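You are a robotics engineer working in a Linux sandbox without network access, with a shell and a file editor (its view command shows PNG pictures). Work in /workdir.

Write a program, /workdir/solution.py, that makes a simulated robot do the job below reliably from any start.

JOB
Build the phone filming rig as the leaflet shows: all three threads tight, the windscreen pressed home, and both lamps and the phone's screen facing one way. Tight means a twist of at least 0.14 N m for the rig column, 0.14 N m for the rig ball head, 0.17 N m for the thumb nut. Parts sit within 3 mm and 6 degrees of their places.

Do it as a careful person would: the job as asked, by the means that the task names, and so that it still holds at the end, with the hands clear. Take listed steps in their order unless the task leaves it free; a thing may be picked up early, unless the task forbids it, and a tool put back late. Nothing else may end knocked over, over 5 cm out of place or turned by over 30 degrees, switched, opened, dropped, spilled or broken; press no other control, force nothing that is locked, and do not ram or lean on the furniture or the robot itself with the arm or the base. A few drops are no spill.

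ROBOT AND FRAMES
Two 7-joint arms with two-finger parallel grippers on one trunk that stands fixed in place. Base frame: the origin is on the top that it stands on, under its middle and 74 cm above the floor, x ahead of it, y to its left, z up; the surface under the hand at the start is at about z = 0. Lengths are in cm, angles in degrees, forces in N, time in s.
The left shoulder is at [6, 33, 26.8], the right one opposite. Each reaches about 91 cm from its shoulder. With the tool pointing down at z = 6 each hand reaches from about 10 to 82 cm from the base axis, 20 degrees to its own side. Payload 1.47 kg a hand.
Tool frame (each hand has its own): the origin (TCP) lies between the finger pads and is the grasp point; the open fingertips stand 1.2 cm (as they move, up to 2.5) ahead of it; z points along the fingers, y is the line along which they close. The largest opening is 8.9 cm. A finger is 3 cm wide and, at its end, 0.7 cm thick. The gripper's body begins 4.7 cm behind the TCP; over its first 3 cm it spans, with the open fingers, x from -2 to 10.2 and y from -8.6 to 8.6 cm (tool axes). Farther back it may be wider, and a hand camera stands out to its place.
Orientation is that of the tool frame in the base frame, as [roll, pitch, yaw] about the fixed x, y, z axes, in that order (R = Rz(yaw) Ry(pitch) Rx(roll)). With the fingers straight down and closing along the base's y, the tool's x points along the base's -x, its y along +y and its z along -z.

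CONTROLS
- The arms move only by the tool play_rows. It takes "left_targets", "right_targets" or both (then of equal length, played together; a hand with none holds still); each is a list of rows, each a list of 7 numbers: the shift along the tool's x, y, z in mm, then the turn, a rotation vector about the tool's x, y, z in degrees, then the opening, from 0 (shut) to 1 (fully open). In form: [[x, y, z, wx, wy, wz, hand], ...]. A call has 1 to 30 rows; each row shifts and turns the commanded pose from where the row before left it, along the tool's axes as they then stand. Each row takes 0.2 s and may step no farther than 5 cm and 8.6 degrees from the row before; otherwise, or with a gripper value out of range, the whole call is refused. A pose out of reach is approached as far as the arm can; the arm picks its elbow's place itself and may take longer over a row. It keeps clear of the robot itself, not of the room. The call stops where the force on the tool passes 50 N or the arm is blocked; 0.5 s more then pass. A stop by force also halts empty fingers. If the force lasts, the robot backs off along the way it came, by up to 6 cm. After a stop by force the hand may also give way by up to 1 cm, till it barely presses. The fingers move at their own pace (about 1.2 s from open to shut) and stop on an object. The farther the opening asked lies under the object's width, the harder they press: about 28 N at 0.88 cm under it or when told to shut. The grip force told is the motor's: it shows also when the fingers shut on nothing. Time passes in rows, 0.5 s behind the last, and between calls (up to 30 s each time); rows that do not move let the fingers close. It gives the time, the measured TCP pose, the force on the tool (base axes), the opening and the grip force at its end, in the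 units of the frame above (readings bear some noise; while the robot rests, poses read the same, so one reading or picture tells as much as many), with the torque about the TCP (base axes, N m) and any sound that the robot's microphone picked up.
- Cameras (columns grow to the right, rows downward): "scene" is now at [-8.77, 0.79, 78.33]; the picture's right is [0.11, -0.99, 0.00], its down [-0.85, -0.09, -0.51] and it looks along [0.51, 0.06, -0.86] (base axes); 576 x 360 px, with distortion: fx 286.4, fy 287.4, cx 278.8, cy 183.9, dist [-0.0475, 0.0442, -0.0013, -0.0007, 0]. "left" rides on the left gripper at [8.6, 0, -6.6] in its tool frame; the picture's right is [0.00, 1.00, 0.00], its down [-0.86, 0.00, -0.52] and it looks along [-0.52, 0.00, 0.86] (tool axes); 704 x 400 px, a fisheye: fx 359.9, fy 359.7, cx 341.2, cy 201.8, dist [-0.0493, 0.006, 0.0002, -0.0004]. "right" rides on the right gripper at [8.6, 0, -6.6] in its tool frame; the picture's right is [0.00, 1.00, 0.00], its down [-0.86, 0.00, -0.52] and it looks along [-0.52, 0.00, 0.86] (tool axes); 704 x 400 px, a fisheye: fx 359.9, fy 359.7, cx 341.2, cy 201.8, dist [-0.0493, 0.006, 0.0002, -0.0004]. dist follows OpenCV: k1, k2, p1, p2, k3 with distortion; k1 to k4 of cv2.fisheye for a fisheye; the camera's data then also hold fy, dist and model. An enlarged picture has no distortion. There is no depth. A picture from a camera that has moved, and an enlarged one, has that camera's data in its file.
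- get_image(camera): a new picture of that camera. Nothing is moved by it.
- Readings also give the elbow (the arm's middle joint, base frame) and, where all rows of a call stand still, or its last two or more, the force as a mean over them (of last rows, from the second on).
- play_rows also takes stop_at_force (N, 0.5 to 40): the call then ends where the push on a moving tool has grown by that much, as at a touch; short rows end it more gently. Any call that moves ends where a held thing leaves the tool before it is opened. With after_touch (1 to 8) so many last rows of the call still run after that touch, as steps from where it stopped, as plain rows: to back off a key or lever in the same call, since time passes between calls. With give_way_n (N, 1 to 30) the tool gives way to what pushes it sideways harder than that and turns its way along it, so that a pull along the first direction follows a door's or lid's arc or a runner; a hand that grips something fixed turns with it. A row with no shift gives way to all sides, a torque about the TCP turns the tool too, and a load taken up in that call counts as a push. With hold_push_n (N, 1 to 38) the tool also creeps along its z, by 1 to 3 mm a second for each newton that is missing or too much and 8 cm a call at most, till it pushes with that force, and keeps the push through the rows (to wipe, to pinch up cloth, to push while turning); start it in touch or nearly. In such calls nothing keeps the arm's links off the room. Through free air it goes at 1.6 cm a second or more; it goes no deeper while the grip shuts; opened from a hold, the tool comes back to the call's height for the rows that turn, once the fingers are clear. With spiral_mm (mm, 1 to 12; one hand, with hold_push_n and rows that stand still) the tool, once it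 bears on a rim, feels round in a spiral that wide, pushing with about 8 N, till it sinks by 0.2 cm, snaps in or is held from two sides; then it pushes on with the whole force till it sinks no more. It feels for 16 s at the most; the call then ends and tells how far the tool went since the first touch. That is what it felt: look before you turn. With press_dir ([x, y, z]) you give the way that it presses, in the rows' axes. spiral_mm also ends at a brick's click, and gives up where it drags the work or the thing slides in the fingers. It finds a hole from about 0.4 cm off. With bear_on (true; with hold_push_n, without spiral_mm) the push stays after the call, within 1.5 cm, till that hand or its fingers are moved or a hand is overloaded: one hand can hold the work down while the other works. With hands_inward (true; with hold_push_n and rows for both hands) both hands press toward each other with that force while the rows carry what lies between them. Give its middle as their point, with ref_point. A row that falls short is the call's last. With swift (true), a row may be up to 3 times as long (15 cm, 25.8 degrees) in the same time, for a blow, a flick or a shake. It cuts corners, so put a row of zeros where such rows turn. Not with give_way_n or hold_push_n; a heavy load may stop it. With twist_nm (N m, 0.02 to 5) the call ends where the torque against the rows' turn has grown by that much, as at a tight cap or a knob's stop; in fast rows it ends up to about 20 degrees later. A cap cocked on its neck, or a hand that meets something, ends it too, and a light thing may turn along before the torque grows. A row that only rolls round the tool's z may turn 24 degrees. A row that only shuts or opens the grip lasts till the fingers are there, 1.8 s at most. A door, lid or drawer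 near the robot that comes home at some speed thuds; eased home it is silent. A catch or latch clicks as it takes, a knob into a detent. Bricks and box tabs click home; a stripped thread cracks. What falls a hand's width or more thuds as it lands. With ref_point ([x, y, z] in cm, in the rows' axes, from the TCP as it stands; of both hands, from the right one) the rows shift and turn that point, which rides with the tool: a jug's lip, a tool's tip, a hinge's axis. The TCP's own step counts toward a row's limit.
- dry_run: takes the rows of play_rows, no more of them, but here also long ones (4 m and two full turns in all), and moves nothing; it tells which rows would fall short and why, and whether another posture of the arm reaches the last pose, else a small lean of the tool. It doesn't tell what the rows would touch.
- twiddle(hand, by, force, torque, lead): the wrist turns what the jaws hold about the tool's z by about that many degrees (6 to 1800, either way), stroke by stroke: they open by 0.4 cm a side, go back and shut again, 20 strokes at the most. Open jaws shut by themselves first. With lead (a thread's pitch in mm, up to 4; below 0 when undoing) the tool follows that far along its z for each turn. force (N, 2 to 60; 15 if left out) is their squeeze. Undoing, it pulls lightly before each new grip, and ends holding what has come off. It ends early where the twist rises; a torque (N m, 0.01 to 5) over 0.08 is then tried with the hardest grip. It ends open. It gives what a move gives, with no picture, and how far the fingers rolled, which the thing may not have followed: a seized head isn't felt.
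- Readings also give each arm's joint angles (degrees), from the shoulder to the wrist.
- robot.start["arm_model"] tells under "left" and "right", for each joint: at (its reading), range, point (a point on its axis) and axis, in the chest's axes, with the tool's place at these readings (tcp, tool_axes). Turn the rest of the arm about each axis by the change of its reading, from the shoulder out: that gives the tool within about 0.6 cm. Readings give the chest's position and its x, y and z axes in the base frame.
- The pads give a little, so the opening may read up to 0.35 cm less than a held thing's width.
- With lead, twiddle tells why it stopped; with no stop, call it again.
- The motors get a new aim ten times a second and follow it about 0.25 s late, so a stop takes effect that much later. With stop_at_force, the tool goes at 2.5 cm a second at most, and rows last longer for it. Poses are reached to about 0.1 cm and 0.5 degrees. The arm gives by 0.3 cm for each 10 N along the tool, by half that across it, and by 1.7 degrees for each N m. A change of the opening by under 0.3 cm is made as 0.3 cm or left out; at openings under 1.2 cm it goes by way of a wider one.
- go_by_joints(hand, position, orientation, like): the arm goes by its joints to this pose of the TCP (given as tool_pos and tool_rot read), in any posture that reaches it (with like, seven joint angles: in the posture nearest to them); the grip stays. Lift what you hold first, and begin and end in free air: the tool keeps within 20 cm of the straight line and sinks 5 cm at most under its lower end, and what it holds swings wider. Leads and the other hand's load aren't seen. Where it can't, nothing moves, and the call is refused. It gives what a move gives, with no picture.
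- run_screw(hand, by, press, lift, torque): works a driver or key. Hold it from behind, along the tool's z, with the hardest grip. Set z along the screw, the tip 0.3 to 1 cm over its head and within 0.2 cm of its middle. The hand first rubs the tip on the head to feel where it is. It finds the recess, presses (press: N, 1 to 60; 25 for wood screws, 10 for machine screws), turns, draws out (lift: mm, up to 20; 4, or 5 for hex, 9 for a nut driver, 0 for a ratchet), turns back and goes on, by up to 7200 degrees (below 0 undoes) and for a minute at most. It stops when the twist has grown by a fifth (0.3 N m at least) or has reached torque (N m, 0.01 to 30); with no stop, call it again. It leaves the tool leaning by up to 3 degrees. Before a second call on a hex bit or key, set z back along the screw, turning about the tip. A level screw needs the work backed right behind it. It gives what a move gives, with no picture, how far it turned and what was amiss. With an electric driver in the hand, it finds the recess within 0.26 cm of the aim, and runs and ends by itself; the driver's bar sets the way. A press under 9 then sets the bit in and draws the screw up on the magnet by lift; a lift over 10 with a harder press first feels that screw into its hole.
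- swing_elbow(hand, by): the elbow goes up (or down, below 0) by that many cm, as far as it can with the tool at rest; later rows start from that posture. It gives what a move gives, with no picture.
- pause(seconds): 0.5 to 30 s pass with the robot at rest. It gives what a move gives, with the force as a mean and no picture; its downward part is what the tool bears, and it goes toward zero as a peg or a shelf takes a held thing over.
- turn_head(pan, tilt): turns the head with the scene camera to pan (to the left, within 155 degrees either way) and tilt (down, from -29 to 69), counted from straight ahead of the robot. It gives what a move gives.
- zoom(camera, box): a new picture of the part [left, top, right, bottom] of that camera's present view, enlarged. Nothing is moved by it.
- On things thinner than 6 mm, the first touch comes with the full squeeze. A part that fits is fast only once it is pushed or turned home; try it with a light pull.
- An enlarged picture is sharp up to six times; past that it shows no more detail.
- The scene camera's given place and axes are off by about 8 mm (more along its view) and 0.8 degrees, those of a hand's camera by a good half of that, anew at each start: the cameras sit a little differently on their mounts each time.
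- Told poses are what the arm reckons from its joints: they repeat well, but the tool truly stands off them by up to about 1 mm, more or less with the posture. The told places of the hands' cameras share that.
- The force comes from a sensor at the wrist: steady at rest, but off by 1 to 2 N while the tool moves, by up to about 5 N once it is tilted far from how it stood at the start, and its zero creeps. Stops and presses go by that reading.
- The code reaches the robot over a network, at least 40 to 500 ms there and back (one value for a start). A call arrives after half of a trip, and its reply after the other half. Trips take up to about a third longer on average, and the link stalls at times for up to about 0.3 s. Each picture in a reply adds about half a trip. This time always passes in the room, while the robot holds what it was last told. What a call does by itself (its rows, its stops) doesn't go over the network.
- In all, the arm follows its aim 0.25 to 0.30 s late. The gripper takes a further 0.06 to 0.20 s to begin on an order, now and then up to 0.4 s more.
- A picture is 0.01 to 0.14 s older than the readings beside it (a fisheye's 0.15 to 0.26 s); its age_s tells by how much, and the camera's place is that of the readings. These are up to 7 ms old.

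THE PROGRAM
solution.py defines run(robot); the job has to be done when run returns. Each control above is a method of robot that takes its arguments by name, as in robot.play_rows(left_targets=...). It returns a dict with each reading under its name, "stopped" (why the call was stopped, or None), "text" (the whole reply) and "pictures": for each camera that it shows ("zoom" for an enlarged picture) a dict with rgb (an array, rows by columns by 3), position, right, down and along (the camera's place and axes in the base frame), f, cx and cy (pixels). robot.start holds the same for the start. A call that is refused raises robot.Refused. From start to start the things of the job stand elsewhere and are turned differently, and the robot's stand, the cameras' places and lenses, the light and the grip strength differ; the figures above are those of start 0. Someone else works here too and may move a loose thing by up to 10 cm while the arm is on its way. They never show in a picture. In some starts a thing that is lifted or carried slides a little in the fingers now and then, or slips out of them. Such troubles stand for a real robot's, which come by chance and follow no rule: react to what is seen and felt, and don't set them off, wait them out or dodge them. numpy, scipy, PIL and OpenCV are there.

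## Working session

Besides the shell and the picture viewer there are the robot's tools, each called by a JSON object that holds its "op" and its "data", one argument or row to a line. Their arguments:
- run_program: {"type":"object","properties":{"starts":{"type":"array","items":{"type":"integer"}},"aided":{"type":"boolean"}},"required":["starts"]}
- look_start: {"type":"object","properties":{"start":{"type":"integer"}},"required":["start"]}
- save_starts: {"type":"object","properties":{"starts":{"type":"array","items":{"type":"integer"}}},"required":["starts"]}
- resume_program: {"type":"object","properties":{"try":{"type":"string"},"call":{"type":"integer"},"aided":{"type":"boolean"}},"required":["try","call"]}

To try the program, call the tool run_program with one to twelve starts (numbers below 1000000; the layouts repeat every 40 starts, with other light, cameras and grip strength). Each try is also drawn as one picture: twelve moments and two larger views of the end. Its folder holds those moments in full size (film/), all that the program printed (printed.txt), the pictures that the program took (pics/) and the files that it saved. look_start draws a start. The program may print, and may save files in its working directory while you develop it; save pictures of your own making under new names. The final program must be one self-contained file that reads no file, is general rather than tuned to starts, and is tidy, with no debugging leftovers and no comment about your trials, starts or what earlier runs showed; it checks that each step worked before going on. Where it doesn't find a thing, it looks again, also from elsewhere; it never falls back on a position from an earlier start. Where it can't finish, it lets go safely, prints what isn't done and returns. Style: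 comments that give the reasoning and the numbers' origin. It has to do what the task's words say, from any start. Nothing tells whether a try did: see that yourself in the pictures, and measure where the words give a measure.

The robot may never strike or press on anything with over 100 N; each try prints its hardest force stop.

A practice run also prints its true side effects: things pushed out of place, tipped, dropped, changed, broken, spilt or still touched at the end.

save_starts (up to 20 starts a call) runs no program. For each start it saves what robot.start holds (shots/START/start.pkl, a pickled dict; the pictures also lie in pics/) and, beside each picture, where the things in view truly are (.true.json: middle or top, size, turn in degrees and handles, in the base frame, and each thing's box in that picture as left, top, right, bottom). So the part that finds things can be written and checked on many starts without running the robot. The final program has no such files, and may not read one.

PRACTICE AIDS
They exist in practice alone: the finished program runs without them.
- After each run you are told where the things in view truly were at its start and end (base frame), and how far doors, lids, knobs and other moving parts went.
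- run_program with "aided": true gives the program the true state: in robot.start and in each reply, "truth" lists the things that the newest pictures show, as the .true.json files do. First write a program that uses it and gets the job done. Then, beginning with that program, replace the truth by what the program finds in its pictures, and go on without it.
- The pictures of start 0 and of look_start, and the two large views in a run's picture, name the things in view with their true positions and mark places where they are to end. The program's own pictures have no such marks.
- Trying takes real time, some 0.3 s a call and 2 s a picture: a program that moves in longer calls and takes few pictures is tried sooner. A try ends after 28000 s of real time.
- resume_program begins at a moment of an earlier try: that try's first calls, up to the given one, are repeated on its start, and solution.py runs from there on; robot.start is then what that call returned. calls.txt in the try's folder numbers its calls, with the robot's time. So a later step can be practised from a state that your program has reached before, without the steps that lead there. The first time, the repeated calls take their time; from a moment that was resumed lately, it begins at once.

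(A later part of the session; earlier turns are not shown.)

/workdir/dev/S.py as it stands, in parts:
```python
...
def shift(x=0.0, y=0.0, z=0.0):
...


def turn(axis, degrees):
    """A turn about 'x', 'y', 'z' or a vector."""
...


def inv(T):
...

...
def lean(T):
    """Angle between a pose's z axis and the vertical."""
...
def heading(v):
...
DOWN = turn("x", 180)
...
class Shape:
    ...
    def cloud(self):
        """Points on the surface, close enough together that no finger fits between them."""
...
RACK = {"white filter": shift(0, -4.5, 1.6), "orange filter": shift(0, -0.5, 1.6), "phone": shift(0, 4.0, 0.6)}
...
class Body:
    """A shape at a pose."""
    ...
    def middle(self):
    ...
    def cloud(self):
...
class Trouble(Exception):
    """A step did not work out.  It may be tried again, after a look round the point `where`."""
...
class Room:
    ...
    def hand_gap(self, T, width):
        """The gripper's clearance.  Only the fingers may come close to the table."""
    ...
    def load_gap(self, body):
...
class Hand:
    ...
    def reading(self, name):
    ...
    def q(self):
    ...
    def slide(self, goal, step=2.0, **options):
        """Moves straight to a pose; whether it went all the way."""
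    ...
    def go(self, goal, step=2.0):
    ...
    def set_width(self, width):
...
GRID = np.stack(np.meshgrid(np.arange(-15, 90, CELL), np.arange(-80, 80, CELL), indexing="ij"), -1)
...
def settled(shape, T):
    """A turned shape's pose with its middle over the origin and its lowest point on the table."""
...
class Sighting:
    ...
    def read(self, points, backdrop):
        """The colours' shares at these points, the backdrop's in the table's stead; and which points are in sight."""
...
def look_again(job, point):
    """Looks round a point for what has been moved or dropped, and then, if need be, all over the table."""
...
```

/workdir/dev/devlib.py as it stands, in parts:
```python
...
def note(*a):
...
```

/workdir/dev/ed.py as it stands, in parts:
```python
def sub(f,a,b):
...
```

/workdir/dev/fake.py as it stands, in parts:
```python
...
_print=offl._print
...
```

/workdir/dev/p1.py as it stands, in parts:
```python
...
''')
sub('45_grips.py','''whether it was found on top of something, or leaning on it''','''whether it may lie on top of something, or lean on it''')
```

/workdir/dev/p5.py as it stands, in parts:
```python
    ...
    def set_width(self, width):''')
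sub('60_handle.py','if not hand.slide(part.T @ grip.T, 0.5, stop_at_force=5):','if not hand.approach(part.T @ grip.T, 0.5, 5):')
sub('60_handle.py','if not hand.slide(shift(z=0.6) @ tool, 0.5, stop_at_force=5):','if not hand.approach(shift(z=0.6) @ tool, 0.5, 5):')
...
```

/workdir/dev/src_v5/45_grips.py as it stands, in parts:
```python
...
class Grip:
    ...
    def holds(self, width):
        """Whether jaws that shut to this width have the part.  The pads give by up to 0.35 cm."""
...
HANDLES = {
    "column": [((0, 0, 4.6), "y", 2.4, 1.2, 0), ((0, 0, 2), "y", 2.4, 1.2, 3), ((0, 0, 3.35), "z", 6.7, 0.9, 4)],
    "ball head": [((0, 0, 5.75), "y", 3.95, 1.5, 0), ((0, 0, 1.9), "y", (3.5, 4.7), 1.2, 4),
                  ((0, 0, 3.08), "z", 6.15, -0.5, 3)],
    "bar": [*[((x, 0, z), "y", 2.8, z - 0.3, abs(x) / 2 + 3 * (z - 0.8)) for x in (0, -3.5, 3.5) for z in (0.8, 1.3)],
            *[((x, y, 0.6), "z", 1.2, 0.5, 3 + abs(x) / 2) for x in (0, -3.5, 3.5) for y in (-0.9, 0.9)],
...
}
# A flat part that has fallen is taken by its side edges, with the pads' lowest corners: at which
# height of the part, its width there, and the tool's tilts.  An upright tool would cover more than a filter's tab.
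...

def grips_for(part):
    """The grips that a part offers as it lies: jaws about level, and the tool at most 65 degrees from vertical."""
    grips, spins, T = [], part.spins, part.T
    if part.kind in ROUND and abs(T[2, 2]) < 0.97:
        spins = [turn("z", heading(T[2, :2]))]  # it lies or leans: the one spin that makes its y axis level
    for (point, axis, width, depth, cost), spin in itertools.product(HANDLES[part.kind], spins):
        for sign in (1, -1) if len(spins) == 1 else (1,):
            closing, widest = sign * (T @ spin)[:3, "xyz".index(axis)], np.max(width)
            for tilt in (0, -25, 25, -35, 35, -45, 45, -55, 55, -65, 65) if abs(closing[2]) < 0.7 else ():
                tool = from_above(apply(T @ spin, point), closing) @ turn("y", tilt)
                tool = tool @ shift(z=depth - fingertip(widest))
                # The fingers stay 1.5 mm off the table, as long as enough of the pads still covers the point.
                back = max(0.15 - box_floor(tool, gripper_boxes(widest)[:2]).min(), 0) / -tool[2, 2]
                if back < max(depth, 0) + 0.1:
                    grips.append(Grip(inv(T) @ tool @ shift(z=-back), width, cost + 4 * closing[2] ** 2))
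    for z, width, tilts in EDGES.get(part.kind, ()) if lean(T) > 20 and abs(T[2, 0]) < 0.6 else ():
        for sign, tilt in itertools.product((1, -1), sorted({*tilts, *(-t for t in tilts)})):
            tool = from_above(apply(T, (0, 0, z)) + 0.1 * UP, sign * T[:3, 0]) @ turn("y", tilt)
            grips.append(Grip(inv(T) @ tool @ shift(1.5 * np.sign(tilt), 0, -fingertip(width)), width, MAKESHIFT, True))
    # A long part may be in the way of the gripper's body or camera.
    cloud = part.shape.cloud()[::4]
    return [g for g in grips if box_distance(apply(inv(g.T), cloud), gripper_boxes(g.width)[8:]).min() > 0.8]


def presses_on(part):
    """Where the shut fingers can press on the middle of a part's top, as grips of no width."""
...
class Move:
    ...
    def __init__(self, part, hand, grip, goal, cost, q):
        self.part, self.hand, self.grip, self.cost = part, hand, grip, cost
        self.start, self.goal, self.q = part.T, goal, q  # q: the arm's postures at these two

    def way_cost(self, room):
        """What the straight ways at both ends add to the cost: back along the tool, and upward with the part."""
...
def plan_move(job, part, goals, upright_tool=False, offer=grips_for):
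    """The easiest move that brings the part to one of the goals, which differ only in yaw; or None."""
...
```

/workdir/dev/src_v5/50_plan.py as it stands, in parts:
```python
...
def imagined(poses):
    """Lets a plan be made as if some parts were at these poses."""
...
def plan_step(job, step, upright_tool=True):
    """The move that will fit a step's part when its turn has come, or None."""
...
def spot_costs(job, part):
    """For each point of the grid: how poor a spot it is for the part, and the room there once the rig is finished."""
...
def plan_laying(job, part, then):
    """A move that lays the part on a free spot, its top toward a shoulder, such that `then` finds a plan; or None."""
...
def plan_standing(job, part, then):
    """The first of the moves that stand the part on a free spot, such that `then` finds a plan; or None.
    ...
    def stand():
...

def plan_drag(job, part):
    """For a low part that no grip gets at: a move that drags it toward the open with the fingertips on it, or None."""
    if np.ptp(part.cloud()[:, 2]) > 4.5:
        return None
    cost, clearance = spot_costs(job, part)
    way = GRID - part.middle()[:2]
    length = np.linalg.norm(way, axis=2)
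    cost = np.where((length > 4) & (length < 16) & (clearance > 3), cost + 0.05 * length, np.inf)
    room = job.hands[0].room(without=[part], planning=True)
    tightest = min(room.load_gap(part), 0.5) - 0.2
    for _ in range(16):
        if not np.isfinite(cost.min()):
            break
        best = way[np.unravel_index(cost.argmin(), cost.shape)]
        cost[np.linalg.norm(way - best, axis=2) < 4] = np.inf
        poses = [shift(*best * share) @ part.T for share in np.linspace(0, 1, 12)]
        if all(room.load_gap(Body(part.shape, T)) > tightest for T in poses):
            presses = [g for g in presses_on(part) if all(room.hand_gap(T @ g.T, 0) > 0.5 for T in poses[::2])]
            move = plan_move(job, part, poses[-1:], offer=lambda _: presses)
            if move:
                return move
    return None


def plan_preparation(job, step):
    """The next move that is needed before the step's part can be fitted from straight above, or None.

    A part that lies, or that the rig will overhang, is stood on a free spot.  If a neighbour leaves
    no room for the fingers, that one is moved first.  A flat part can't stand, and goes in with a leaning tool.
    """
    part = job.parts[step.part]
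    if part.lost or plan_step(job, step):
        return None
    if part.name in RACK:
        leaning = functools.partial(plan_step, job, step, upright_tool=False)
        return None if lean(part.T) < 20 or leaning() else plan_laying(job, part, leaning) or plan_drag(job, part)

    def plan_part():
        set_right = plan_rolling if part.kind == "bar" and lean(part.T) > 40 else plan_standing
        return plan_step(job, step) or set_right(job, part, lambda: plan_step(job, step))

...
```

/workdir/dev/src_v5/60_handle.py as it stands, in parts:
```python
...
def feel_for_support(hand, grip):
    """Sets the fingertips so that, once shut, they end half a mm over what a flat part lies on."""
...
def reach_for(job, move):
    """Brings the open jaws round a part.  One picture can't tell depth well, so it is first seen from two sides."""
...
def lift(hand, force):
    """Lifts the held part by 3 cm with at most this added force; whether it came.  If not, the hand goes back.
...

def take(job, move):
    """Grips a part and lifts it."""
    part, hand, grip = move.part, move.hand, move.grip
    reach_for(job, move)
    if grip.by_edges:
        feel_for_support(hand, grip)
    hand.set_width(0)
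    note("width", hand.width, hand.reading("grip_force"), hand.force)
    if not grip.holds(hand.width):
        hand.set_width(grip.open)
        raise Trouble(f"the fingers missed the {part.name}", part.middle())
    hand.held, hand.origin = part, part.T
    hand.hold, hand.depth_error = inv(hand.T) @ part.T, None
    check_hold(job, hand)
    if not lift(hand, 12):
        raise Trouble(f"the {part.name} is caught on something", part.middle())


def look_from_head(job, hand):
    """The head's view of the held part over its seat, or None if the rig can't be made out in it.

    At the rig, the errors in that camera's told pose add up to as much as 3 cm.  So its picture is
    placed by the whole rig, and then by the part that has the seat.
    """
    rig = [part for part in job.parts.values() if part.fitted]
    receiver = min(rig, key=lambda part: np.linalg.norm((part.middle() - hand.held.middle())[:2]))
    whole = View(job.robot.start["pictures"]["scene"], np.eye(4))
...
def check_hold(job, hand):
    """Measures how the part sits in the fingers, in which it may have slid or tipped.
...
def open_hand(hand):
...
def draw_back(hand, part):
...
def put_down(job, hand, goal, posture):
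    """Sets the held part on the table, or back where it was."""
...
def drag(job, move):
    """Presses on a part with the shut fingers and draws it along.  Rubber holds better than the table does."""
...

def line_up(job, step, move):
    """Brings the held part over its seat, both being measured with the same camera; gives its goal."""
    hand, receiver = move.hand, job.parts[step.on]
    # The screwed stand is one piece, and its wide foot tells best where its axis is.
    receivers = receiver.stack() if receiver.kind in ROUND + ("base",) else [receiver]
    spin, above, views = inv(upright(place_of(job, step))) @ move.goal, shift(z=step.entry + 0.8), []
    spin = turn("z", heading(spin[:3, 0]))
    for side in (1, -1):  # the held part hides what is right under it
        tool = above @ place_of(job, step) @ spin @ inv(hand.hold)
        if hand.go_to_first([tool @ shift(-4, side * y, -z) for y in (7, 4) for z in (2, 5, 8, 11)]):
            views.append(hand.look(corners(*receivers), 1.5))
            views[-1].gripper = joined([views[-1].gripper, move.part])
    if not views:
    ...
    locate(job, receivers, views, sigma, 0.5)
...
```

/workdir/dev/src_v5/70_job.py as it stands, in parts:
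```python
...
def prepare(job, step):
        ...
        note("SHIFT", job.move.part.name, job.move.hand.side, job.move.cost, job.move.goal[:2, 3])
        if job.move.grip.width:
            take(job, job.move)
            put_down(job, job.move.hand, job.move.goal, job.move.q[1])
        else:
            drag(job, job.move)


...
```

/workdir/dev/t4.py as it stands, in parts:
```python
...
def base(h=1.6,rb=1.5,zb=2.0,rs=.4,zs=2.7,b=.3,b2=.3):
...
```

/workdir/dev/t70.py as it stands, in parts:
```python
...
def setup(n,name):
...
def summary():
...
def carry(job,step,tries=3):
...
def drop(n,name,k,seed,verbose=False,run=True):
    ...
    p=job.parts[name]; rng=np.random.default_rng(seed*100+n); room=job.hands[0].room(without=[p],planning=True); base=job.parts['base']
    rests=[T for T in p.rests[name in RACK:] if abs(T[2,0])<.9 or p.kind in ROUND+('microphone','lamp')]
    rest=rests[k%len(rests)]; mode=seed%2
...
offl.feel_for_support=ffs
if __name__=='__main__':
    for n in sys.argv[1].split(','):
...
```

```bash
cd /workdir/dev && python - <<'EOF'
from ed import sub
sub('45_grips.py','''# A flat part that has fallen''','''# The bar can also be drawn along the table by one end, between two pegs.  Lifted there, it would tip in the jaws.
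BAR_ENDS = [*[((x, 0, z), "y", 2.8, z - 0.3, 0) for x in (-10.5, 10.5) for z in (0.8, 1.3)],
            *[((x, y, 0.6), "z", 1.2, 0.5, 1) for x in (-10.5, 10.5) for y in (-0.9, 0.9)]]
# A flat part that has fallen''')
sub('45_grips.py','def grips_for(part):','def grips_for(part, handles=None):')
sub('45_grips.py','itertools.product(HANDLES[part.kind], spins)','itertools.product(handles or HANDLES[part.kind], spins)')
sub('45_grips.py','''self.start, self.goal, self.q = part.T, goal, q  # q: the arm's postures at these two
''','''self.start, self.goal, self.q = part.T, goal, q  # q: the arm's postures at these two
        self.drags = False  # whether the part stays on the table
''')
s=open('../src/50_plan.py').read()
a=s[s.index('def plan_drag'):]
b='''def plan_drag(job, part):
    """For a low part that can't be lifted: a move that drags it toward the open, or None."""
    if np.ptp(part.cloud()[:, 2]) > 4.5 and lean(part.T) < 45:
        return None
    room = job.hands[0].room(without=[part], planning=True)
    ends = grips_for(part, BAR_ENDS) if part.kind == "bar" else []
    grips = [g for g in ends + presses_on(part) if room.hand_gap(part.T @ g.T, g.open * (g in ends)) > 0.5]
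    cost, clearance = spot_costs(job, part)
    way = GRID - part.middle()[:2]
    length = np.linalg.norm(way, axis=2)
    cost = np.where((length > 4) & (length < 16) & (clearance > 3), cost + 0.05 * length, np.inf)
    tightest = min(room.load_gap(part), 0.5) - 0.2
    while grips and np.isfinite(cost.min()):
        best = way[np.unravel_index(cost.argmin(), cost.shape)]
        cost[np.linalg.norm(way - best, axis=2) < 2.5] = np.inf
        poses = [shift(*best * share) @ part.T for share in np.linspace(0, 1, 13)]
        if all(room.load_gap(Body(part.shape, T)) > tightest for T in poses):
            free = [g for g in grips if all(room.hand_gap(T @ g.T, g.width) > 0.5 for T in poses[2::2])]
            move = plan_move(job, part, poses[-1:], offer=lambda _: free) if free else None
            if move:
                move.drags = True
                return move
    return None


def with_room(job, part, plan):
    """The move that `plan` finds for the part, or else one that takes away the neighbour which keeps it from that."""
    move = plan()
    loose = [p for p in job.parts.values() if not (p.fitted or p.lost or p is part or p.name in RACK)]
    for other in sorted(loose, key=lambda p: np.linalg.norm(p.middle() - part.middle()))[:3]:
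        if not move:
            with imagined({other: shift(z=-100)}):
                helps = plan()
            move = helps and plan_standing(job, other, plan)
    return move


def plan_preparation(job, step):
    """The next move that is needed before the step's part can be fitted from straight above, or None.

    A part that lies, or that the rig will overhang, is stood on a free spot.  If a neighbour leaves
    no room for the fingers, that one is moved first.  A flat part can't stand, and goes in with a leaning tool.
    """
    part = job.parts[step.part]
    if part.lost or plan_step(job, step):
        return None

    def plan_part():
        set_right = plan_rolling if part.kind == "bar" and lean(part.T) > 40 else plan_standing
        return plan_step(job, step) or set_right(job, part, lambda: plan_step(job, step))

    if part.name in RACK:
        leaning = functools.partial(plan_step, job, step, upright_tool=False)
        if lean(part.T) < 20 or leaning():
            return None
        move = plan_laying(job, part, leaning)
    else:
        move = with_room(job, part, plan_part)
    return move or with_room(job, part, lambda: plan_drag(job, part))
'''
sub('50_plan.py',a,b)
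sub('70_job.py','''        if job.move.grip.width:
            take(job, job.move)
            put_down(job, job.move.hand, job.move.goal, job.move.q[1])
        else:
            drag(job, job.move)
''','''        if not job.move.drags:
            take(job, job.move)
            put_down(job, job.move.hand, job.move.goal, job.move.q[1])
        elif job.move.grip.width:
            draw_along(job, job.move)
        else:
            drag(job, job.move)
''')
s=open('../src/60_handle.py').read()
a=s[s.index('def take('):s.index('def look_from_head')]
b='''def grasp(job, move):
    part, hand, grip = move.part, move.hand, move.grip
    reach_for(job, move)
    if grip.by_edges:
        feel_for_support(hand, grip)
    hand.set_width(0)
    note("width", hand.width, hand.reading("grip_force"), hand.force)
    if not grip.holds(hand.width):
        hand.set_width(grip.open)
        raise Trouble(f"the fingers missed the {part.name}", part.middle())


def take(job, move):
    """Grips a part and lifts it."""
    part, hand = move.part, move.hand
    grasp(job, move)
    hand.held, hand.origin = part, part.T
    hand.hold, hand.depth_error = inv(hand.T) @ part.T, None
    check_hold(job, hand)
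    if not lift(hand, 12):
        raise Trouble(f"the {part.name} is caught on something", part.middle())


'''
sub('60_handle.py',a,b)
sub('60_handle.py','''def line_up(''','''def draw_along(job, move):
    """Grips a part and draws it over the table.  The force stays under what would shift the stand."""
    part, hand = move.part, move.hand
    grasp(job, move)
    before = hand.T
    hand.go(shift(z=0.2) @ before, 0.2)
    hand.slide(shift(*(move.goal - move.start)[:2, 3]) @ hand.T, 0.4, stop_at_force=6)
    note("drawn", hand.rest(), (hand.T - before)[:3, 3])
    part.T = shift(*(hand.T - before)[:2, 3]) @ part.T
    open_hand(hand)
    draw_back(hand, part)
    part.mistaken.append(part.T)
    look_again(job, part.middle())


def line_up(''')
EOF
grep -n "mistaken" ../src/*.py; cat > t73.py <<'EOF'
from t70 import *
def da(job,move):
    hand=move.hand; grasp(job,move); hand.go(shift(*(move.goal-move.start)[:2,3])@hand.T); move.part.T=move.goal; open_hand(hand); draw_back(hand,move.part); note('PRINT','draw',lean(hand.T@DOWN))
offl.draw_along=da
_dr=offl.drag
def dr2(job,move):
    _dr(job,move); p=move.part; base=job.parts['base']
    if np.linalg.norm(p.cloud()[:,:2]-base.T[:2,3],axis=1).min()>6.9 and p.askew:
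        rest=max((T@s for T in p.rests for s in p.spins),key=lambda T:T[2,:3]@p.T[2,:3]); ax=int(np.argmin(abs(rest[2,:3])+[0,.01,-.02]))
        p.T=shift(*p.middle()[:2])@turn('z',heading(p.T[:3,ax])-heading(rest[:3,ax]))@settled(p.shape,rest); p.askew=False
offl.drag=dr2
if __name__=='__main__':
  if sys.argv[1]=='6039':
    job,step=setup(39,'bar'); DEV['quiet']=False; p=job.parts['bar']; t=time.time()
    job.parts['microphone'].T=shift(26.7,17.2)@turn('z',-10)
    for sg in (1,-1):
        T=shift(30.3,15.5)@turn('z',-94)@settled(p.shape,turn('x',sg*128))
        if T[0,2]>0: p.T=T
    offl._print(job.hands[0].room(without=[p],planning=True).load_gap(p)); ok=carry(job,step); offl._print(ok,time.time()-t,summary())
  else:
    CASES=[l.split() for l in sum([open(f).read().splitlines() for f in sys.argv[1:]],[]) if 'FAIL' in l]
    for w in CASES:
        i=[x in('beside','on') for x in w].index(True); n,name,k,seed=int(w[0]),' '.join(w[1:i-2]),int(w[i-2]),int(w[i-1])
        job,step=drop(n,name,k,seed,run=False); p=job.parts[name]
        if lean(p.T)>125 and p.kind not in('bar',) or lean(p.T)<45 and p.kind not in('bar','nut'): continue
        drop(n,name,k,seed)
EOF
(nohup python t73.py /tmp/a1.txt /tmp/a2.txt /tmp/b1.txt /tmp/b2.txt > /tmp/c1.txt 2>&1 &); timeout 500 python t73.py 6039 | cut -c1-200; sleep 240; cat /tmp/c1.txt
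```

```text
../src/35_find.py:116:    `mistaken` are poses that a closer look has not borne out.
../src/35_find.py:121:    def __init__(self, sightings, known, unlikely=0, mistaken=()):
../src/35_find.py:122:        self.sightings, self.known, self.unlikely, self.mistaken = sightings, known, np.float32(unlikely), mistaken
../src/35_find.py:217:                     for T in self.mistaken)
../src/45_grips.py:67:        self.mistaken = []  # the poses at which a close look did not find it
../src/48_survey.py:89:            chart = Chart(sightings, job.bodies(), off_table + far, part.mistaken)
../src/48_survey.py:136:    missed = [part for part in present if any(T is part.T for T in part.mistaken)]  # by a close look
../src/60_handle.py:23:        parts[-1].mistaken.append(parts[-1].T)
../src/60_handle.py:244:    part.mistaken.append(part.T)
../src/60_handle.py:263:    part.mistaken.append(part.T)
../src/60_handle.py:278:    part.mistaken.append(part.T)
0.02701800784030728
39 bar 3 7 on up [-0.1  0.  -1. ] d6.0 OK 87s  >bar:R0.8 {draw 0.00} >bar:R10.6 >bar:L8.1 bar:L1.7
15 bar 0 1 on up [0. 0. 1.] d3.7 OK 40s  >bar:R0.7 {draw 0.00} bar:R1.6
15 bar 3 7 on up [ 0.1  0.  -1. ] d3.2 OK 83s  >bar:R0.6 {draw 25.00} >bar:L13.2 >bar:R11.8 bar:L1.2
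39 nut 0 1 on up [0.7 0.  0.7] d6.8 FAIL 44s  {no hand can bring the nut to its place}Traceback (most recent call last):
  File "/workdir/dev/t73.py", line 19, in <module>
    offl._print(job.hands[0].room(without=[p],planning=True).load_gap(p)); ok=carry(job,step); offl._print(ok,time.time()-t,summary())
                                                                              ~~~~~^^^^^^^^^^
  File "/workdir/dev/t70.py", line 40, in carry
    try: fit_part(job,step); return True
         ~~~~~~~~^^^^^^^^^^
  File "/workdir/src/70_job.py", line 68, in fit_part
    prepare(job, step)
    ~~~~~~~^^^^^^^^^^^
  File "/workdir/src/70_job.py", line 51, in prepare
    note("SHIFT", job.move.part.name, job.move.hand.side, job.move.cost, job.move.goal[:2, 3])
    ~~~~^^^^^^^^^^^^^^^^^^^^^^^^^^^^^^^^^^^^^^^^^^^^^^^^^^^^^^^^^^^^^^^^^^^^^^^^^^^^^^^^^^^^^^
  File "/workdir/dev/devlib.py", line 15, in note
    elif not DEV['quiet']: print(line)
                           ~~~~~^^^^^^
  File "/workdir/dev/fake.py", line 59, in <lambda>
    offl.print=lambda *a: note('PRINT',*a)
                          ~~~~^^^^^^^^^^^^
  File "/workdir/dev/devlib.py", line 15, in note
    elif not DEV['quiet']: print(line)
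                           ~~~~~^^^^^^
  File "/workdir/dev/fake.py", line 59, in <lambda>
    offl.print=lambda *a: note('PRINT',*a)
                          ~~~~^^^^^^^^^^^^
  File "/workdir/dev/devlib.py", line 15, in note
    elif not DEV['quiet']: print(line)
                           ~~~~~^^^^^^
  File "/workdir/dev/fake.py", line 59, in <lambda>
    offl.print=lambda *a: note('PRINT',*a)
                          ~~~~^^^^^^^^^^^^
  File "/workdir/dev/devlib.py", line 15, in note
    elif not DEV['quiet']: print(line)
                           ~~~~~^^^^^^
  File "/workdir/dev/fake.py", line 59, in <lambda>
    offl.print=lambda *a: note('PRINT',*a)
                          ~~~~^^^^^^^^^^^^
  File "/workdir/dev/devlib.py", line 15, in note
    elif not DEV['quiet']: print(line)
                           ~~~~~^^^^^^
  File "/workdir/dev/fake.py", line 59, in <lambda>
    offl.print=lambda *a: note('PRINT',*a)
                          ~~~~^^^^^^^^^^^^
  File "/workdir/dev/devlib.py", line 15, in note
    elif not DEV['quiet']: print(line)
                           ~~~~~^^^^^^
  File "/workdir/dev/fake.py", line 59, in <lambda>
    offl.print=lambda *a: note('PRINT',*a)
                          ~~~~^^^^^^^^^^^^
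  File "/workdir/dev/devlib.py", line 15, in note
    elif not DEV['quiet']: print(line)
                           ~~~~~^^^^^^
  File "/workdir/dev/fake.py", line 59, in <lambda>
    offl.print=lambda *a: note('PRINT',*a)
                          ~~~~^^^^^^^^^^^^
  File "/workdir/dev/devlib.py", line 15, in note
    elif not DEV['quiet']: print(line)
                           ~~~~~^^^^^^
  File "/workdir/dev/fake.py", line 59, in <lambda>
    offl.print=lambda *a: note('PRINT',*a)
                          ~~~~^^^^^^^^^^^^
  File "/workdir/dev/devlib.py", line 15, in note
    elif not DEV['quiet']: print(line)
                           ~~~~~^^^^^^
  File "/workdir/dev/fake.py", line 59, in <lambda>
    offl.print=lambda *a: note('PRINT',*a)
                          ~~~~^^^^^^^^^^^^
  File "/workdir/dev/devlib.py", line 15, in note
    elif not DEV['quiet']: print(line)
                           ~~~~~^^^^^^
  File "/workdir/dev/fake.py", line 59, in <lambda>
    offl.print=lambda *a: note('PRINT',*a)
                          ~~~~^^^^^^^^^^^^
  File "/workdir/dev/devlib.py", line 15, in note
    elif not DEV['quiet']: print(line)
                           ~~~~~^^^^^^
  File "/workdir/dev/fake.py", line 59, in <lambda>
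    offl.print=lambda *a: note('PRINT',*a)
                          ~~~~^^^^^^^^^^^^
  File "/workdir/dev/devlib.py", line 15, in note
    elif not DEV['quiet']: print(line)
                           ~~~~~^^^^^^
  File "/workdir/dev/fake.py", line 59, in <lambda>
    offl.print=lambda *a: note('PRINT',*a)
                          ~~~~^^^^^^^^^^^^
  File "/workdir/dev/devlib.py", line 15, in note
    elif not DEV['quiet']: print(line)
                           ~~~~~^^^^^^
  File "/workdir/dev/fake.py", line 59, in <lambda>
    offl.print=lambda *a: note('PRINT',*a)
                          ~~~~^^^^^^^^^^^^
  File "/workdir/dev/devlib.py", line 15, in note
    elif not DEV['quiet']: print(line)
                           ~~~~~^^^^^^
  File "/workdir/dev/fake.py", line 59, in <lambda>
    offl.print=lambda *a: note('PRINT',*a)
                          ~~~~^^^^^^^^^^^^
  File "/workdir/dev/devlib.py", line 15, in note
    elif not DEV['quiet']: print(line)
                           ~~~~~^^^^^^
  File "/workdir/dev/fake.py", line 59, in <lambda>
    offl.print=lambda *a: note('PRINT',*a)
                          ~~~~^^^^^^^^^^^^
  File "/workdir/dev/devlib.py", line 15, in note
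    elif not DEV['quiet']: print(line)
                           ~~~~~^^^^^^
  File "/workdir/dev/fake.py", line 59, in <lambda>
    offl.print=lambda *a: note('PRINT',*a)
                          ~~~~^^^^^^^^^^^^
  File "/workdir/dev/devlib.py", line 15, in note
    elif not DEV['quiet']: print(line)
                           ~~~~~^^^^^^
  File "/workdir/dev/fake.py", line 59, in <lambda>
    offl.print=lambda *a: note('PRINT',*a)
                          ~~~~^^^^^^^^^^^^
  File "/workdir/dev/devlib.py", line 15, in note
    elif not DEV['quiet']: print(line)
                           ~~~~~^^^^^^
  File "/workdir/dev/fake.py", line 59, in <lambda>
    offl.print=lambda *a: note('PRINT',*a)
                          ~~~~^^^^^^^^^^^^
  File "/workdir/dev/devlib.py", line 15, in note
    elif not DEV['quiet']: print(line)
                           ~~~~~^^^^^^
  File "/workdir/dev/fake.py", line 59, in <lambda>
    offl.print=lambda *a: note('PRINT',*a)
                          ~~~~^^^^^^^^^^^^
  File "/workdir/dev/devlib.py", line 15, in note
    elif not DEV['quiet']: print(line)
                           ~~~~~^^^^^^
  File "/workdir/dev/fake.py", line 59, in <lambda>
    offl.print=lambda *a: note('PRINT',*a)
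                          ~~~~^^^^^^^^^^^^
  File "/workdir/dev/devlib.py", line 15, in note
    elif not DEV['quiet']: print(line)
                           ~~~~~^^^^^^
  File "/workdir/dev/fake.py", line 59, in <lambda>
    offl.print=lambda *a: note('PRINT',*a)
                          ~~~~^^^^^^^^^^^^
  File "/workdir/dev/devlib.py", line 15, in note
    elif not DEV['quiet']: print(line)
                           ~~~~~^^^^^^
  File "/workdir/dev/fake.py", line 59, in <lambda>
    offl.print=lambda *a: note('PRINT',*a)
                          ~~~~^^^^^^^^^^^^
  File "/workdir/dev/devlib.py", line 15, in note
    elif not DEV['quiet']: print(line)
                           ~~~~~^^^^^^
  File "/workdir/dev/fake.py", line 59, in <lambda>
    offl.print=lambda *a: note('PRINT',*a)
                          ~~~~^^^^^^^^^^^^
  File "/workdir/dev/devlib.py", line 15, in note
    elif not DEV['quiet']: print(line)
                           ~~~~~^^^^^^
  File "/workdir/dev/fake.py", line 59, in <lambda>
    offl.print=lambda *a: note('PRINT',*a)
                          ~~~~^^^^^^^^^^^^
  File "/workdir/dev/devlib.py", line 15, in note
    elif not DEV['quiet']: print(line)
                           ~~~~~^^^^^^
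  File "/workdir/dev/fake.py", line 59, in <lambda>
    offl.print=lambda *a: note('PRINT',*a)
                          ~~~~^^^^^^^^^^^^
  File "/workdir/dev/devlib.py", line 15, in note
    elif not DEV['quiet']: print(line)
                           ~~~~~^^^^^^
  File "/workdir/dev/fake.py", line 59, in <lambda>
    offl.print=lambda *a: note('PRINT',*a)
                          ~~~~^^^^^^^^^^^^
  File "/workdir/dev/devlib.py", line 15, in note
    elif not DEV['quiet']: print(line)
                           ~~~~~^^^^^^
  File "/workdir/dev/fake.py", line 59, in <lambda>
    offl.print=lambda *a: note('PRINT',*a)
                          ~~~~^^^^^^^^^^^^
  File "/workdir/dev/devlib.py", line 15, in note
    elif not DEV['quiet']: print(line)
                           ~~~~~^^^^^^
  File "/workdir/dev/fake.py", line 59, in <lambda>
    offl.print=lambda *a: note('PRINT',*a)
                          ~~~~^^^^^^^^^^^^
  File "/workdir/dev/devlib.py", line 15, in note
    elif not DEV['quiet']: print(line)
                           ~~~~~^^^^^^
  File "/workdir/dev/fake.py", line 59, in <lambda>
    offl.print=lambda *a: note('PRINT',*a)
                          ~~~~^^^^^^^^^^^^
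  File "/workdir/dev/devlib.py", line 15, in note
    elif not DEV['quiet']: print(line)
                           ~~~~~^^^^^^
  File "/workdir/dev/fake.py", line 59, in <lambda>
    offl.print=lambda *a: note('PRINT',*a)
                          ~~~~^^^^^^^^^^^^
  File "/workdir/dev/devlib.py", line 15, in note
    elif not DEV['quiet']: print(line)
                           ~~~~~^^^^^^
  File "/workdir/dev/fake.py", line 59, in <lambda>
    offl.print=lambda *a: note('PRINT',*a)
                          ~~~~^^^^^^^^^^^^
  File "/workdir/dev/devlib.py", line 15, in note
    elif not DEV['quiet']: print(line)
                           ~~~~~^^^^^^
  File "/workdir/dev/fake.py", line 59, in <lambda>
    offl.print=lambda *a: note('PRINT',*a)
                          ~~~~^^^^^^^^^^^^
  File "/workdir/dev/devlib.py", line 15, in note
    elif not DEV['quiet']: print(line)
                           ~~~~~^^^^^^
  File "/workdir/dev/fake.py", line 59, in <lambda>
    offl.print=lambda *a: note('PRINT',*a)
                          ~~~~^^^^^^^^^^^^
  File "/workdir/dev/devlib.py", line 15, in note
    elif not DEV['quiet']: print(line)
                           ~~~~~^^^^^^
  File "/workdir/dev/fake.py", line 59, in <lambda>
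    offl.print=lambda *a: note('PRINT',*a)
                          ~~~~^^^^^^^^^^^^
  File "/workdir/dev/devlib.py", line 15, in note
    elif not DEV['quiet']: print(line)
                           ~~~~~^^^^^^
  File "/workdir/dev/fake.py", line 59, in <lambda>
    offl.print=lambda *a: note('PRINT',*a)
                          ~~~~^^^^^^^^^^^^
  File "/workdir/dev/devlib.py", line 15, in note
    elif not DEV['quiet']: print(line)
                           ~~~~~^^^^^^
  File "/workdir/dev/fake.py", line 59, in <lambda>
    offl.print=lambda *a: note('PRINT',*a)
                          ~~~~^^^^^^^^^^^^
  File "/workdir/dev/devlib.py", line 15, in note
    elif not DEV['quiet']: print(line)
                           ~~~~~^^^^^^
  File "/workdir/dev/fake.py", line 59, in <lambda>
    offl.print=lambda *a: note('PRINT',*a)
                          ~~~~^^^^^^^^^^^^
  File "/workdir/dev/devlib.py", line 15, in note
    elif not DEV['quiet']: print(line)
                           ~~~~~^^^^^^
  File "/workdir/dev/fake.py", line 59, in <lambda>
    offl.print=lambda *a: note('PRINT',*a)
                          ~~~~^^^^^^^^^^^^
  File "/workdir/dev/devlib.py", line 15, in note
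    elif not DEV['quiet']: print(line)
                           ~~~~~^^^^^^
  File "/workdir/dev/fake.py", line 59, in <lambda>
    offl.print=lambda *a: note('PRINT',*a)
                          ~~~~^^^^^^^^^^^^
  File "/workdir/dev/devlib.py", line 15, in note
    elif not DEV['quiet']: print(line)
                           ~~~~~^^^^^^
  File "/workdir/dev/fake.py", line 59, in <lambda>
    offl.print=lambda *a: note('PRINT',*a)
                          ~~~~^^^^^^^^^^^^
  File "/workdir/dev/devlib.py", line 15, in note
    elif not DEV['quiet']: print(line)
                           ~~~~~^^^^^^
  File "/workdir/dev/fake.py", line 59, in <lambda>
    offl.print=lambda *a: note('PRINT',*a)
                          ~~~~^^^^^^^^^^^^
  File "/workdir/dev/devlib.py", line 15, in note
    elif not DEV['quiet']: print(line)
                           ~~~~~^^^^^^
  File "/workdir/dev/fake.py", line 59, in <lambda>
    offl.print=lambda *a: note('PRINT',*a)
                          ~~~~^^^^^^^^^^^^
  File "/workdir/dev/devlib.py", line 15, in note
    elif not DEV['quiet']: print(line)
                           ~~~~~^^^^^^
  File "/workdir/dev/fake.py", line 59, in <lambda>
    offl.print=lambda *a: note('PRINT',*a)
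                          ~~~~^^^^^^^^^^^^
  File "/workdir/dev/devlib.py", line 15, in note
    elif not DEV['quiet']: print(line)
                           ~~~~~^^^^^^
  File "/workdir/dev/fake.py", line 59, in <lambda>
    offl.print=lambda *a: note('PRINT',*a)
                          ~~~~^^^^^^^^^^^^
  File "/workdir/dev/devlib.py", line 15, in note
    elif not DEV['quiet']: print(line)
                           ~~~~~^^^^^^
  File "/workdir/dev/fake.py", line 59, in <lambda>
    offl.print=lambda *a: note('PRINT',*a)
                          ~~~~^^^^^^^^^^^^
  File "/workdir/dev/devlib.py", line 15, in note
    elif not DEV['quiet']: print(line)
                           ~~~~~^^^^^^
  File "/workdir/dev/fake.py", line 59, in <lambda>
    offl.print=lambda *a: note('PRINT',*a)
                          ~~~~^^^^^^^^^^^^
  File "/workdir/dev/devlib.py", line 15, in note
    elif not DEV['quiet']: print(line)
                           ~~~~~^^^^^^
  File "/workdir/dev/fake.py", line 59, in <lambda>
    offl.print=lambda *a: note('PRINT',*a)
                          ~~~~^^^^^^^^^^^^
  File "/workdir/dev/devlib.py", line 15, in note
    elif not DEV['quiet']: print(line)
                           ~~~~~^^^^^^
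  File "/workdir/dev/fake.py", line 59, in <lambda>
    offl.print=lambda *a: note('PRINT',*a)
                          ~~~~^^^^^^^^^^^^
  File "/workdir/dev/devlib.py", line 15, in note
    elif not DEV['quiet']: print(line)
                           ~~~~~^^^^^^
  File "/workdir/dev/fake.py", line 59, in <lambda>
    offl.print=lambda *a: note('PRINT',*a)
                          ~~~~^^^^^^^^^^^^
  File "/workdir/dev/devlib.py", line 15, in note
    elif not DEV['quiet']: print(line)
                           ~~~~~^^^^^^
  File "/workdir/dev/fake.py", line 59, in <lambda>
    offl.print=lambda *a: note('PRINT',*a)
                          ~~~~^^^^^^^^^^^^
  File "/workdir/dev/devlib.py", line 15, in note
    elif not DEV['quiet']: print(line)
                           ~~~~~^^^^^^
  File "/workdir/dev/fake.py", line 59, in <lambda>
    offl.print=lambda *a: note('PRINT',*a)
                          ~~~~^^^^^^^^^^^^
< truncated lines 320-2679 >
...ne)
                           ~~~~~^^^^^^
  File "/workdir/dev/fake.py", line 59, in <lambda>
    offl.print=lambda *a: note('PRINT',*a)
                          ~~~~^^^^^^^^^^^^
  File "/workdir/dev/devlib.py", line 15, in note
    elif not DEV['quiet']: print(line)
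                           ~~~~~^^^^^^
  File "/workdir/dev/fake.py", line 59, in <lambda>
    offl.print=lambda *a: note('PRINT',*a)
                          ~~~~^^^^^^^^^^^^
  File "/workdir/dev/devlib.py", line 15, in note
    elif not DEV['quiet']: print(line)
                           ~~~~~^^^^^^
  File "/workdir/dev/fake.py", line 59, in <lambda>
    offl.print=lambda *a: note('PRINT',*a)
                          ~~~~^^^^^^^^^^^^
  File "/workdir/dev/devlib.py", line 15, in note
    elif not DEV['quiet']: print(line)
                           ~~~~~^^^^^^
  File "/workdir/dev/fake.py", line 59, in <lambda>
    offl.print=lambda *a: note('PRINT',*a)
                          ~~~~^^^^^^^^^^^^
  File "/workdir/dev/devlib.py", line 15, in note
    elif not DEV['quiet']: print(line)
                           ~~~~~^^^^^^
  File "/workdir/dev/fake.py", line 59, in <lambda>
    offl.print=lambda *a: note('PRINT',*a)
                          ~~~~^^^^^^^^^^^^
  File "/workdir/dev/devlib.py", line 15, in note
    elif not DEV['quiet']: print(line)
                           ~~~~~^^^^^^
  File "/workdir/dev/fake.py", line 59, in <lambda>
    offl.print=lambda *a: note('PRINT',*a)
                          ~~~~^^^^^^^^^^^^
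  File "/workdir/dev/devlib.py", line 15, in note
    elif not DEV['quiet']: print(line)
                           ~~~~~^^^^^^
  File "/workdir/dev/fake.py", line 59, in <lambda>
    offl.print=lambda *a: note('PRINT',*a)
                          ~~~~^^^^^^^^^^^^
  File "/workdir/dev/devlib.py", line 15, in note
    elif not DEV['quiet']: print(line)
                           ~~~~~^^^^^^
  File "/workdir/dev/fake.py", line 59, in <lambda>
    offl.print=lambda *a: note('PRINT',*a)
                          ~~~~^^^^^^^^^^^^
  File "/workdir/dev/devlib.py", line 15, in note
    elif not DEV['quiet']: print(line)
                           ~~~~~^^^^^^
  File "/workdir/dev/fake.py", line 59, in <lambda>
    offl.print=lambda *a: note('PRINT',*a)
                          ~~~~^^^^^^^^^^^^
  File "/workdir/dev/devlib.py", line 15, in note
    elif not DEV['quiet']: print(line)
                           ~~~~~^^^^^^
  File "/workdir/dev/fake.py", line 59, in <lambda>
    offl.print=lambda *a: note('PRINT',*a)
                          ~~~~^^^^^^^^^^^^
  File "/workdir/dev/devlib.py", line 15, in note
    elif not DEV['quiet']: print(line)
                           ~~~~~^^^^^^
  File "/workdir/dev/fake.py", line 59, in <lambda>
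    offl.print=lambda *a: note('PRINT',*a)
                          ~~~~^^^^^^^^^^^^
  File "/workdir/dev/devlib.py", line 15, in note
    elif not DEV['quiet']: print(line)
                           ~~~~~^^^^^^
  File "/workdir/dev/fake.py", line 59, in <lambda>
    offl.print=lambda *a: note('PRINT',*a)
                          ~~~~^^^^^^^^^^^^
  File "/workdir/dev/devlib.py", line 15, in note
    elif not DEV['quiet']: print(line)
                           ~~~~~^^^^^^
  File "/workdir/dev/fake.py", line 59, in <lambda>
    offl.print=lambda *a: note('PRINT',*a)
                          ~~~~^^^^^^^^^^^^
  File "/workdir/dev/devlib.py", line 15, in note
    elif not DEV['quiet']: print(line)
                           ~~~~~^^^^^^
  File "/workdir/dev/fake.py", line 59, in <lambda>
    offl.print=lambda *a: note('PRINT',*a)
                          ~~~~^^^^^^^^^^^^
  File "/workdir/dev/devlib.py", line 15, in note
    elif not DEV['quiet']: print(line)
                           ~~~~~^^^^^^
  File "/workdir/dev/fake.py", line 59, in <lambda>
    offl.print=lambda *a: note('PRINT',*a)
                          ~~~~^^^^^^^^^^^^
  File "/workdir/dev/devlib.py", line 15, in note
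    elif not DEV['quiet']: print(line)
                           ~~~~~^^^^^^
  File "/workdir/dev/fake.py", line 59, in <lambda>
    offl.print=lambda *a: note('PRINT',*a)
                          ~~~~^^^^^^^^^^^^
  File "/workdir/dev/devlib.py", line 15, in note
    elif not DEV['quiet']: print(line)
                           ~~~~~^^^^^^
  File "/workdir/dev/fake.py", line 59, in <lambda>
    offl.print=lambda *a: note('PRINT',*a)
                          ~~~~^^^^^^^^^^^^
  File "/workdir/dev/devlib.py", line 15, in note
    elif not DEV['quiet']: print(line)
                           ~~~~~^^^^^^
  File "/workdir/dev/fake.py", line 59, in <lambda>
    offl.print=lambda *a: note('PRINT',*a)
                          ~~~~^^^^^^^^^^^^
  File "/workdir/dev/devlib.py", line 15, in note
    elif not DEV['quiet']: print(line)
                           ~~~~~^^^^^^
  File "/workdir/dev/fake.py", line 59, in <lambda>
    offl.print=lambda *a: note('PRINT',*a)
                          ~~~~^^^^^^^^^^^^
  File "/workdir/dev/devlib.py", line 15, in note
    elif not DEV['quiet']: print(line)
                           ~~~~~^^^^^^
  File "/workdir/dev/fake.py", line 59, in <lambda>
    offl.print=lambda *a: note('PRINT',*a)
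                          ~~~~^^^^^^^^^^^^
  File "/workdir/dev/devlib.py", line 15, in note
    elif not DEV['quiet']: print(line)
                           ~~~~~^^^^^^
  File "/workdir/dev/fake.py", line 59, in <lambda>
    offl.print=lambda *a: note('PRINT',*a)
                          ~~~~^^^^^^^^^^^^
  File "/workdir/dev/devlib.py", line 15, in note
    elif not DEV['quiet']: print(line)
                           ~~~~~^^^^^^
  File "/workdir/dev/fake.py", line 59, in <lambda>
    offl.print=lambda *a: note('PRINT',*a)
                          ~~~~^^^^^^^^^^^^
  File "/workdir/dev/devlib.py", line 15, in note
    elif not DEV['quiet']: print(line)
                           ~~~~~^^^^^^
  File "/workdir/dev/fake.py", line 59, in <lambda>
    offl.print=lambda *a: note('PRINT',*a)
                          ~~~~^^^^^^^^^^^^
  File "/workdir/dev/devlib.py", line 15, in note
    elif not DEV['quiet']: print(line)
                           ~~~~~^^^^^^
  File "/workdir/dev/fake.py", line 59, in <lambda>
    offl.print=lambda *a: note('PRINT',*a)
                          ~~~~^^^^^^^^^^^^
  File "/workdir/dev/devlib.py", line 15, in note
    elif not DEV['quiet']: print(line)
                           ~~~~~^^^^^^
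  File "/workdir/dev/fake.py", line 59, in <lambda>
    offl.print=lambda *a: note('PRINT',*a)
                          ~~~~^^^^^^^^^^^^
  File "/workdir/dev/devlib.py", line 15, in note
    elif not DEV['quiet']: print(line)
                           ~~~~~^^^^^^
  File "/workdir/dev/fake.py", line 59, in <lambda>
    offl.print=lambda *a: note('PRINT',*a)
                          ~~~~^^^^^^^^^^^^
  File "/workdir/dev/devlib.py", line 15, in note
    elif not DEV['quiet']: print(line)
                           ~~~~~^^^^^^
  File "/workdir/dev/fake.py", line 59, in <lambda>
    offl.print=lambda *a: note('PRINT',*a)
                          ~~~~^^^^^^^^^^^^
  File "/workdir/dev/devlib.py", line 15, in note
    elif not DEV['quiet']: print(line)
                           ~~~~~^^^^^^
  File "/workdir/dev/fake.py", line 59, in <lambda>
    offl.print=lambda *a: note('PRINT',*a)
                          ~~~~^^^^^^^^^^^^
  File "/workdir/dev/devlib.py", line 15, in note
    elif not DEV['quiet']: print(line)
                           ~~~~~^^^^^^
  File "/workdir/dev/fake.py", line 59, in <lambda>
    offl.print=lambda *a: note('PRINT',*a)
                          ~~~~^^^^^^^^^^^^
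  File "/workdir/dev/devlib.py", line 15, in note
    elif not DEV['quiet']: print(line)
                           ~~~~~^^^^^^
  File "/workdir/dev/fake.py", line 59, in <lambda>
    offl.print=lambda *a: note('PRINT',*a)
                          ~~~~^^^^^^^^^^^^
  File "/workdir/dev/devlib.py", line 15, in note
    elif not DEV['quiet']: print(line)
                           ~~~~~^^^^^^
  File "/workdir/dev/fake.py", line 59, in <lambda>
    offl.print=lambda *a: note('PRINT',*a)
                          ~~~~^^^^^^^^^^^^
  File "/workdir/dev/devlib.py", line 15, in note
    elif not DEV['quiet']: print(line)
                           ~~~~~^^^^^^
  File "/workdir/dev/fake.py", line 59, in <lambda>
    offl.print=lambda *a: note('PRINT',*a)
                          ~~~~^^^^^^^^^^^^
  File "/workdir/dev/devlib.py", line 15, in note
    elif not DEV['quiet']: print(line)
                           ~~~~~^^^^^^
  File "/workdir/dev/fake.py", line 59, in <lambda>
    offl.print=lambda *a: note('PRINT',*a)
                          ~~~~^^^^^^^^^^^^
  File "/workdir/dev/devlib.py", line 15, in note
    elif not DEV['quiet']: print(line)
                           ~~~~~^^^^^^
  File "/workdir/dev/fake.py", line 59, in <lambda>
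    offl.print=lambda *a: note('PRINT',*a)
                          ~~~~^^^^^^^^^^^^
  File "/workdir/dev/devlib.py", line 15, in note
    elif not DEV['quiet']: print(line)
                           ~~~~~^^^^^^
  File "/workdir/dev/fake.py", line 59, in <lambda>
    offl.print=lambda *a: note('PRINT',*a)
                          ~~~~^^^^^^^^^^^^
  File "/workdir/dev/devlib.py", line 15, in note
    elif not DEV['quiet']: print(line)
                           ~~~~~^^^^^^
  File "/workdir/dev/fake.py", line 59, in <lambda>
    offl.print=lambda *a: note('PRINT',*a)
                          ~~~~^^^^^^^^^^^^
  File "/workdir/dev/devlib.py", line 15, in note
    elif not DEV['quiet']: print(line)
                           ~~~~~^^^^^^
  File "/workdir/dev/fake.py", line 59, in <lambda>
    offl.print=lambda *a: note('PRINT',*a)
                          ~~~~^^^^^^^^^^^^
  File "/workdir/dev/devlib.py", line 15, in note
    elif not DEV['quiet']: print(line)
                           ~~~~~^^^^^^
  File "/workdir/dev/fake.py", line 59, in <lambda>
    offl.print=lambda *a: note('PRINT',*a)
                          ~~~~^^^^^^^^^^^^
  File "/workdir/dev/devlib.py", line 15, in note
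    elif not DEV['quiet']: print(line)
                           ~~~~~^^^^^^
  File "/workdir/dev/fake.py", line 59, in <lambda>
    offl.print=lambda *a: note('PRINT',*a)
                          ~~~~^^^^^^^^^^^^
  File "/workdir/dev/devlib.py", line 15, in note
    elif not DEV['quiet']: print(line)
                           ~~~~~^^^^^^
  File "/workdir/dev/fake.py", line 59, in <lambda>
    offl.print=lambda *a: note('PRINT',*a)
                          ~~~~^^^^^^^^^^^^
  File "/workdir/dev/devlib.py", line 15, in note
    elif not DEV['quiet']: print(line)
                           ~~~~~^^^^^^
  File "/workdir/dev/fake.py", line 59, in <lambda>
    offl.print=lambda *a: note('PRINT',*a)
                          ~~~~^^^^^^^^^^^^
  File "/workdir/dev/devlib.py", line 15, in note
    elif not DEV['quiet']: print(line)
                           ~~~~~^^^^^^
  File "/workdir/dev/fake.py", line 59, in <lambda>
    offl.print=lambda *a: note('PRINT',*a)
                          ~~~~^^^^^^^^^^^^
  File "/workdir/dev/devlib.py", line 15, in note
    elif not DEV['quiet']: print(line)
                           ~~~~~^^^^^^
  File "/workdir/dev/fake.py", line 59, in <lambda>
    offl.print=lambda *a: note('PRINT',*a)
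                          ~~~~^^^^^^^^^^^^
  File "/workdir/dev/devlib.py", line 15, in note
    elif not DEV['quiet']: print(line)
                           ~~~~~^^^^^^
  File "/workdir/dev/fake.py", line 59, in <lambda>
    offl.print=lambda *a: note('PRINT',*a)
                          ~~~~^^^^^^^^^^^^
  File "/workdir/dev/devlib.py", line 15, in note
    elif not DEV['quiet']: print(line)
                           ~~~~~^^^^^^
  File "/workdir/dev/fake.py", line 59, in <lambda>
    offl.print=lambda *a: note('PRINT',*a)
                          ~~~~^^^^^^^^^^^^
  File "/workdir/dev/devlib.py", line 15, in note
    elif not DEV['quiet']: print(line)
                           ~~~~~^^^^^^
  File "/workdir/dev/fake.py", line 59, in <lambda>
    offl.print=lambda *a: note('PRINT',*a)
                          ~~~~^^^^^^^^^^^^
  File "/workdir/dev/devlib.py", line 15, in note
    elif not DEV['quiet']: print(line)
                           ~~~~~^^^^^^
  File "/workdir/dev/fake.py", line 59, in <lambda>
    offl.print=lambda *a: note('PRINT',*a)
                          ~~~~^^^^^^^^^^^^
  File "/workdir/dev/devlib.py", line 15, in note
    elif not DEV['quiet']: print(line)
                           ~~~~~^^^^^^
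  File "/workdir/dev/fake.py", line 59, in <lambda>
    offl.print=lambda *a: note('PRINT',*a)
                          ~~~~^^^^^^^^^^^^
  File "/workdir/dev/devlib.py", line 15, in note
    elif not DEV['quiet']: print(line)
                           ~~~~~^^^^^^
  File "/workdir/dev/fake.py", line 59, in <lambda>
    offl.print=lambda *a: note('PRINT',*a)
                          ~~~~^^^^^^^^^^^^
  File "/workdir/dev/devlib.py", line 15, in note
    elif not DEV['quiet']: print(line)
                           ~~~~~^^^^^^
  File "/workdir/dev/fake.py", line 59, in <lambda>
    offl.print=lambda *a: note('PRINT',*a)
                          ~~~~^^^^^^^^^^^^
  File "/workdir/dev/devlib.py", line 15, in note
    elif not DEV['quiet']: print(line)
                           ~~~~~^^^^^^
  File "/workdir/dev/fake.py", line 59, in <lambda>
    offl.print=lambda *a: note('PRINT',*a)
                          ~~~~^^^^^^^^^^^^
  File "/workdir/dev/devlib.py", line 15, in note
    elif not DEV['quiet']: print(line)
                           ~~~~~^^^^^^
  File "/workdir/dev/fake.py", line 59, in <lambda>
    offl.print=lambda *a: note('PRINT',*a)
                          ~~~~^^^^^^^^^^^^
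  File "/workdir/dev/devlib.py", line 15, in note
    elif not DEV['quiet']: print(line)
                           ~~~~~^^^^^^
  File "/workdir/dev/fake.py", line 59, in <lambda>
    offl.print=lambda *a: note('PRINT',*a)
                          ~~~~^^^^^^^^^^^^
  File "/workdir/dev/devlib.py", line 15, in note
    elif not DEV['quiet']: print(line)
                           ~~~~~^^^^^^
  File "/workdir/dev/fake.py", line 59, in <lambda>
    offl.print=lambda *a: note('PRINT',*a)
                          ~~~~^^^^^^^^^^^^
RecursionError: maximum recursion depth exceeded
```

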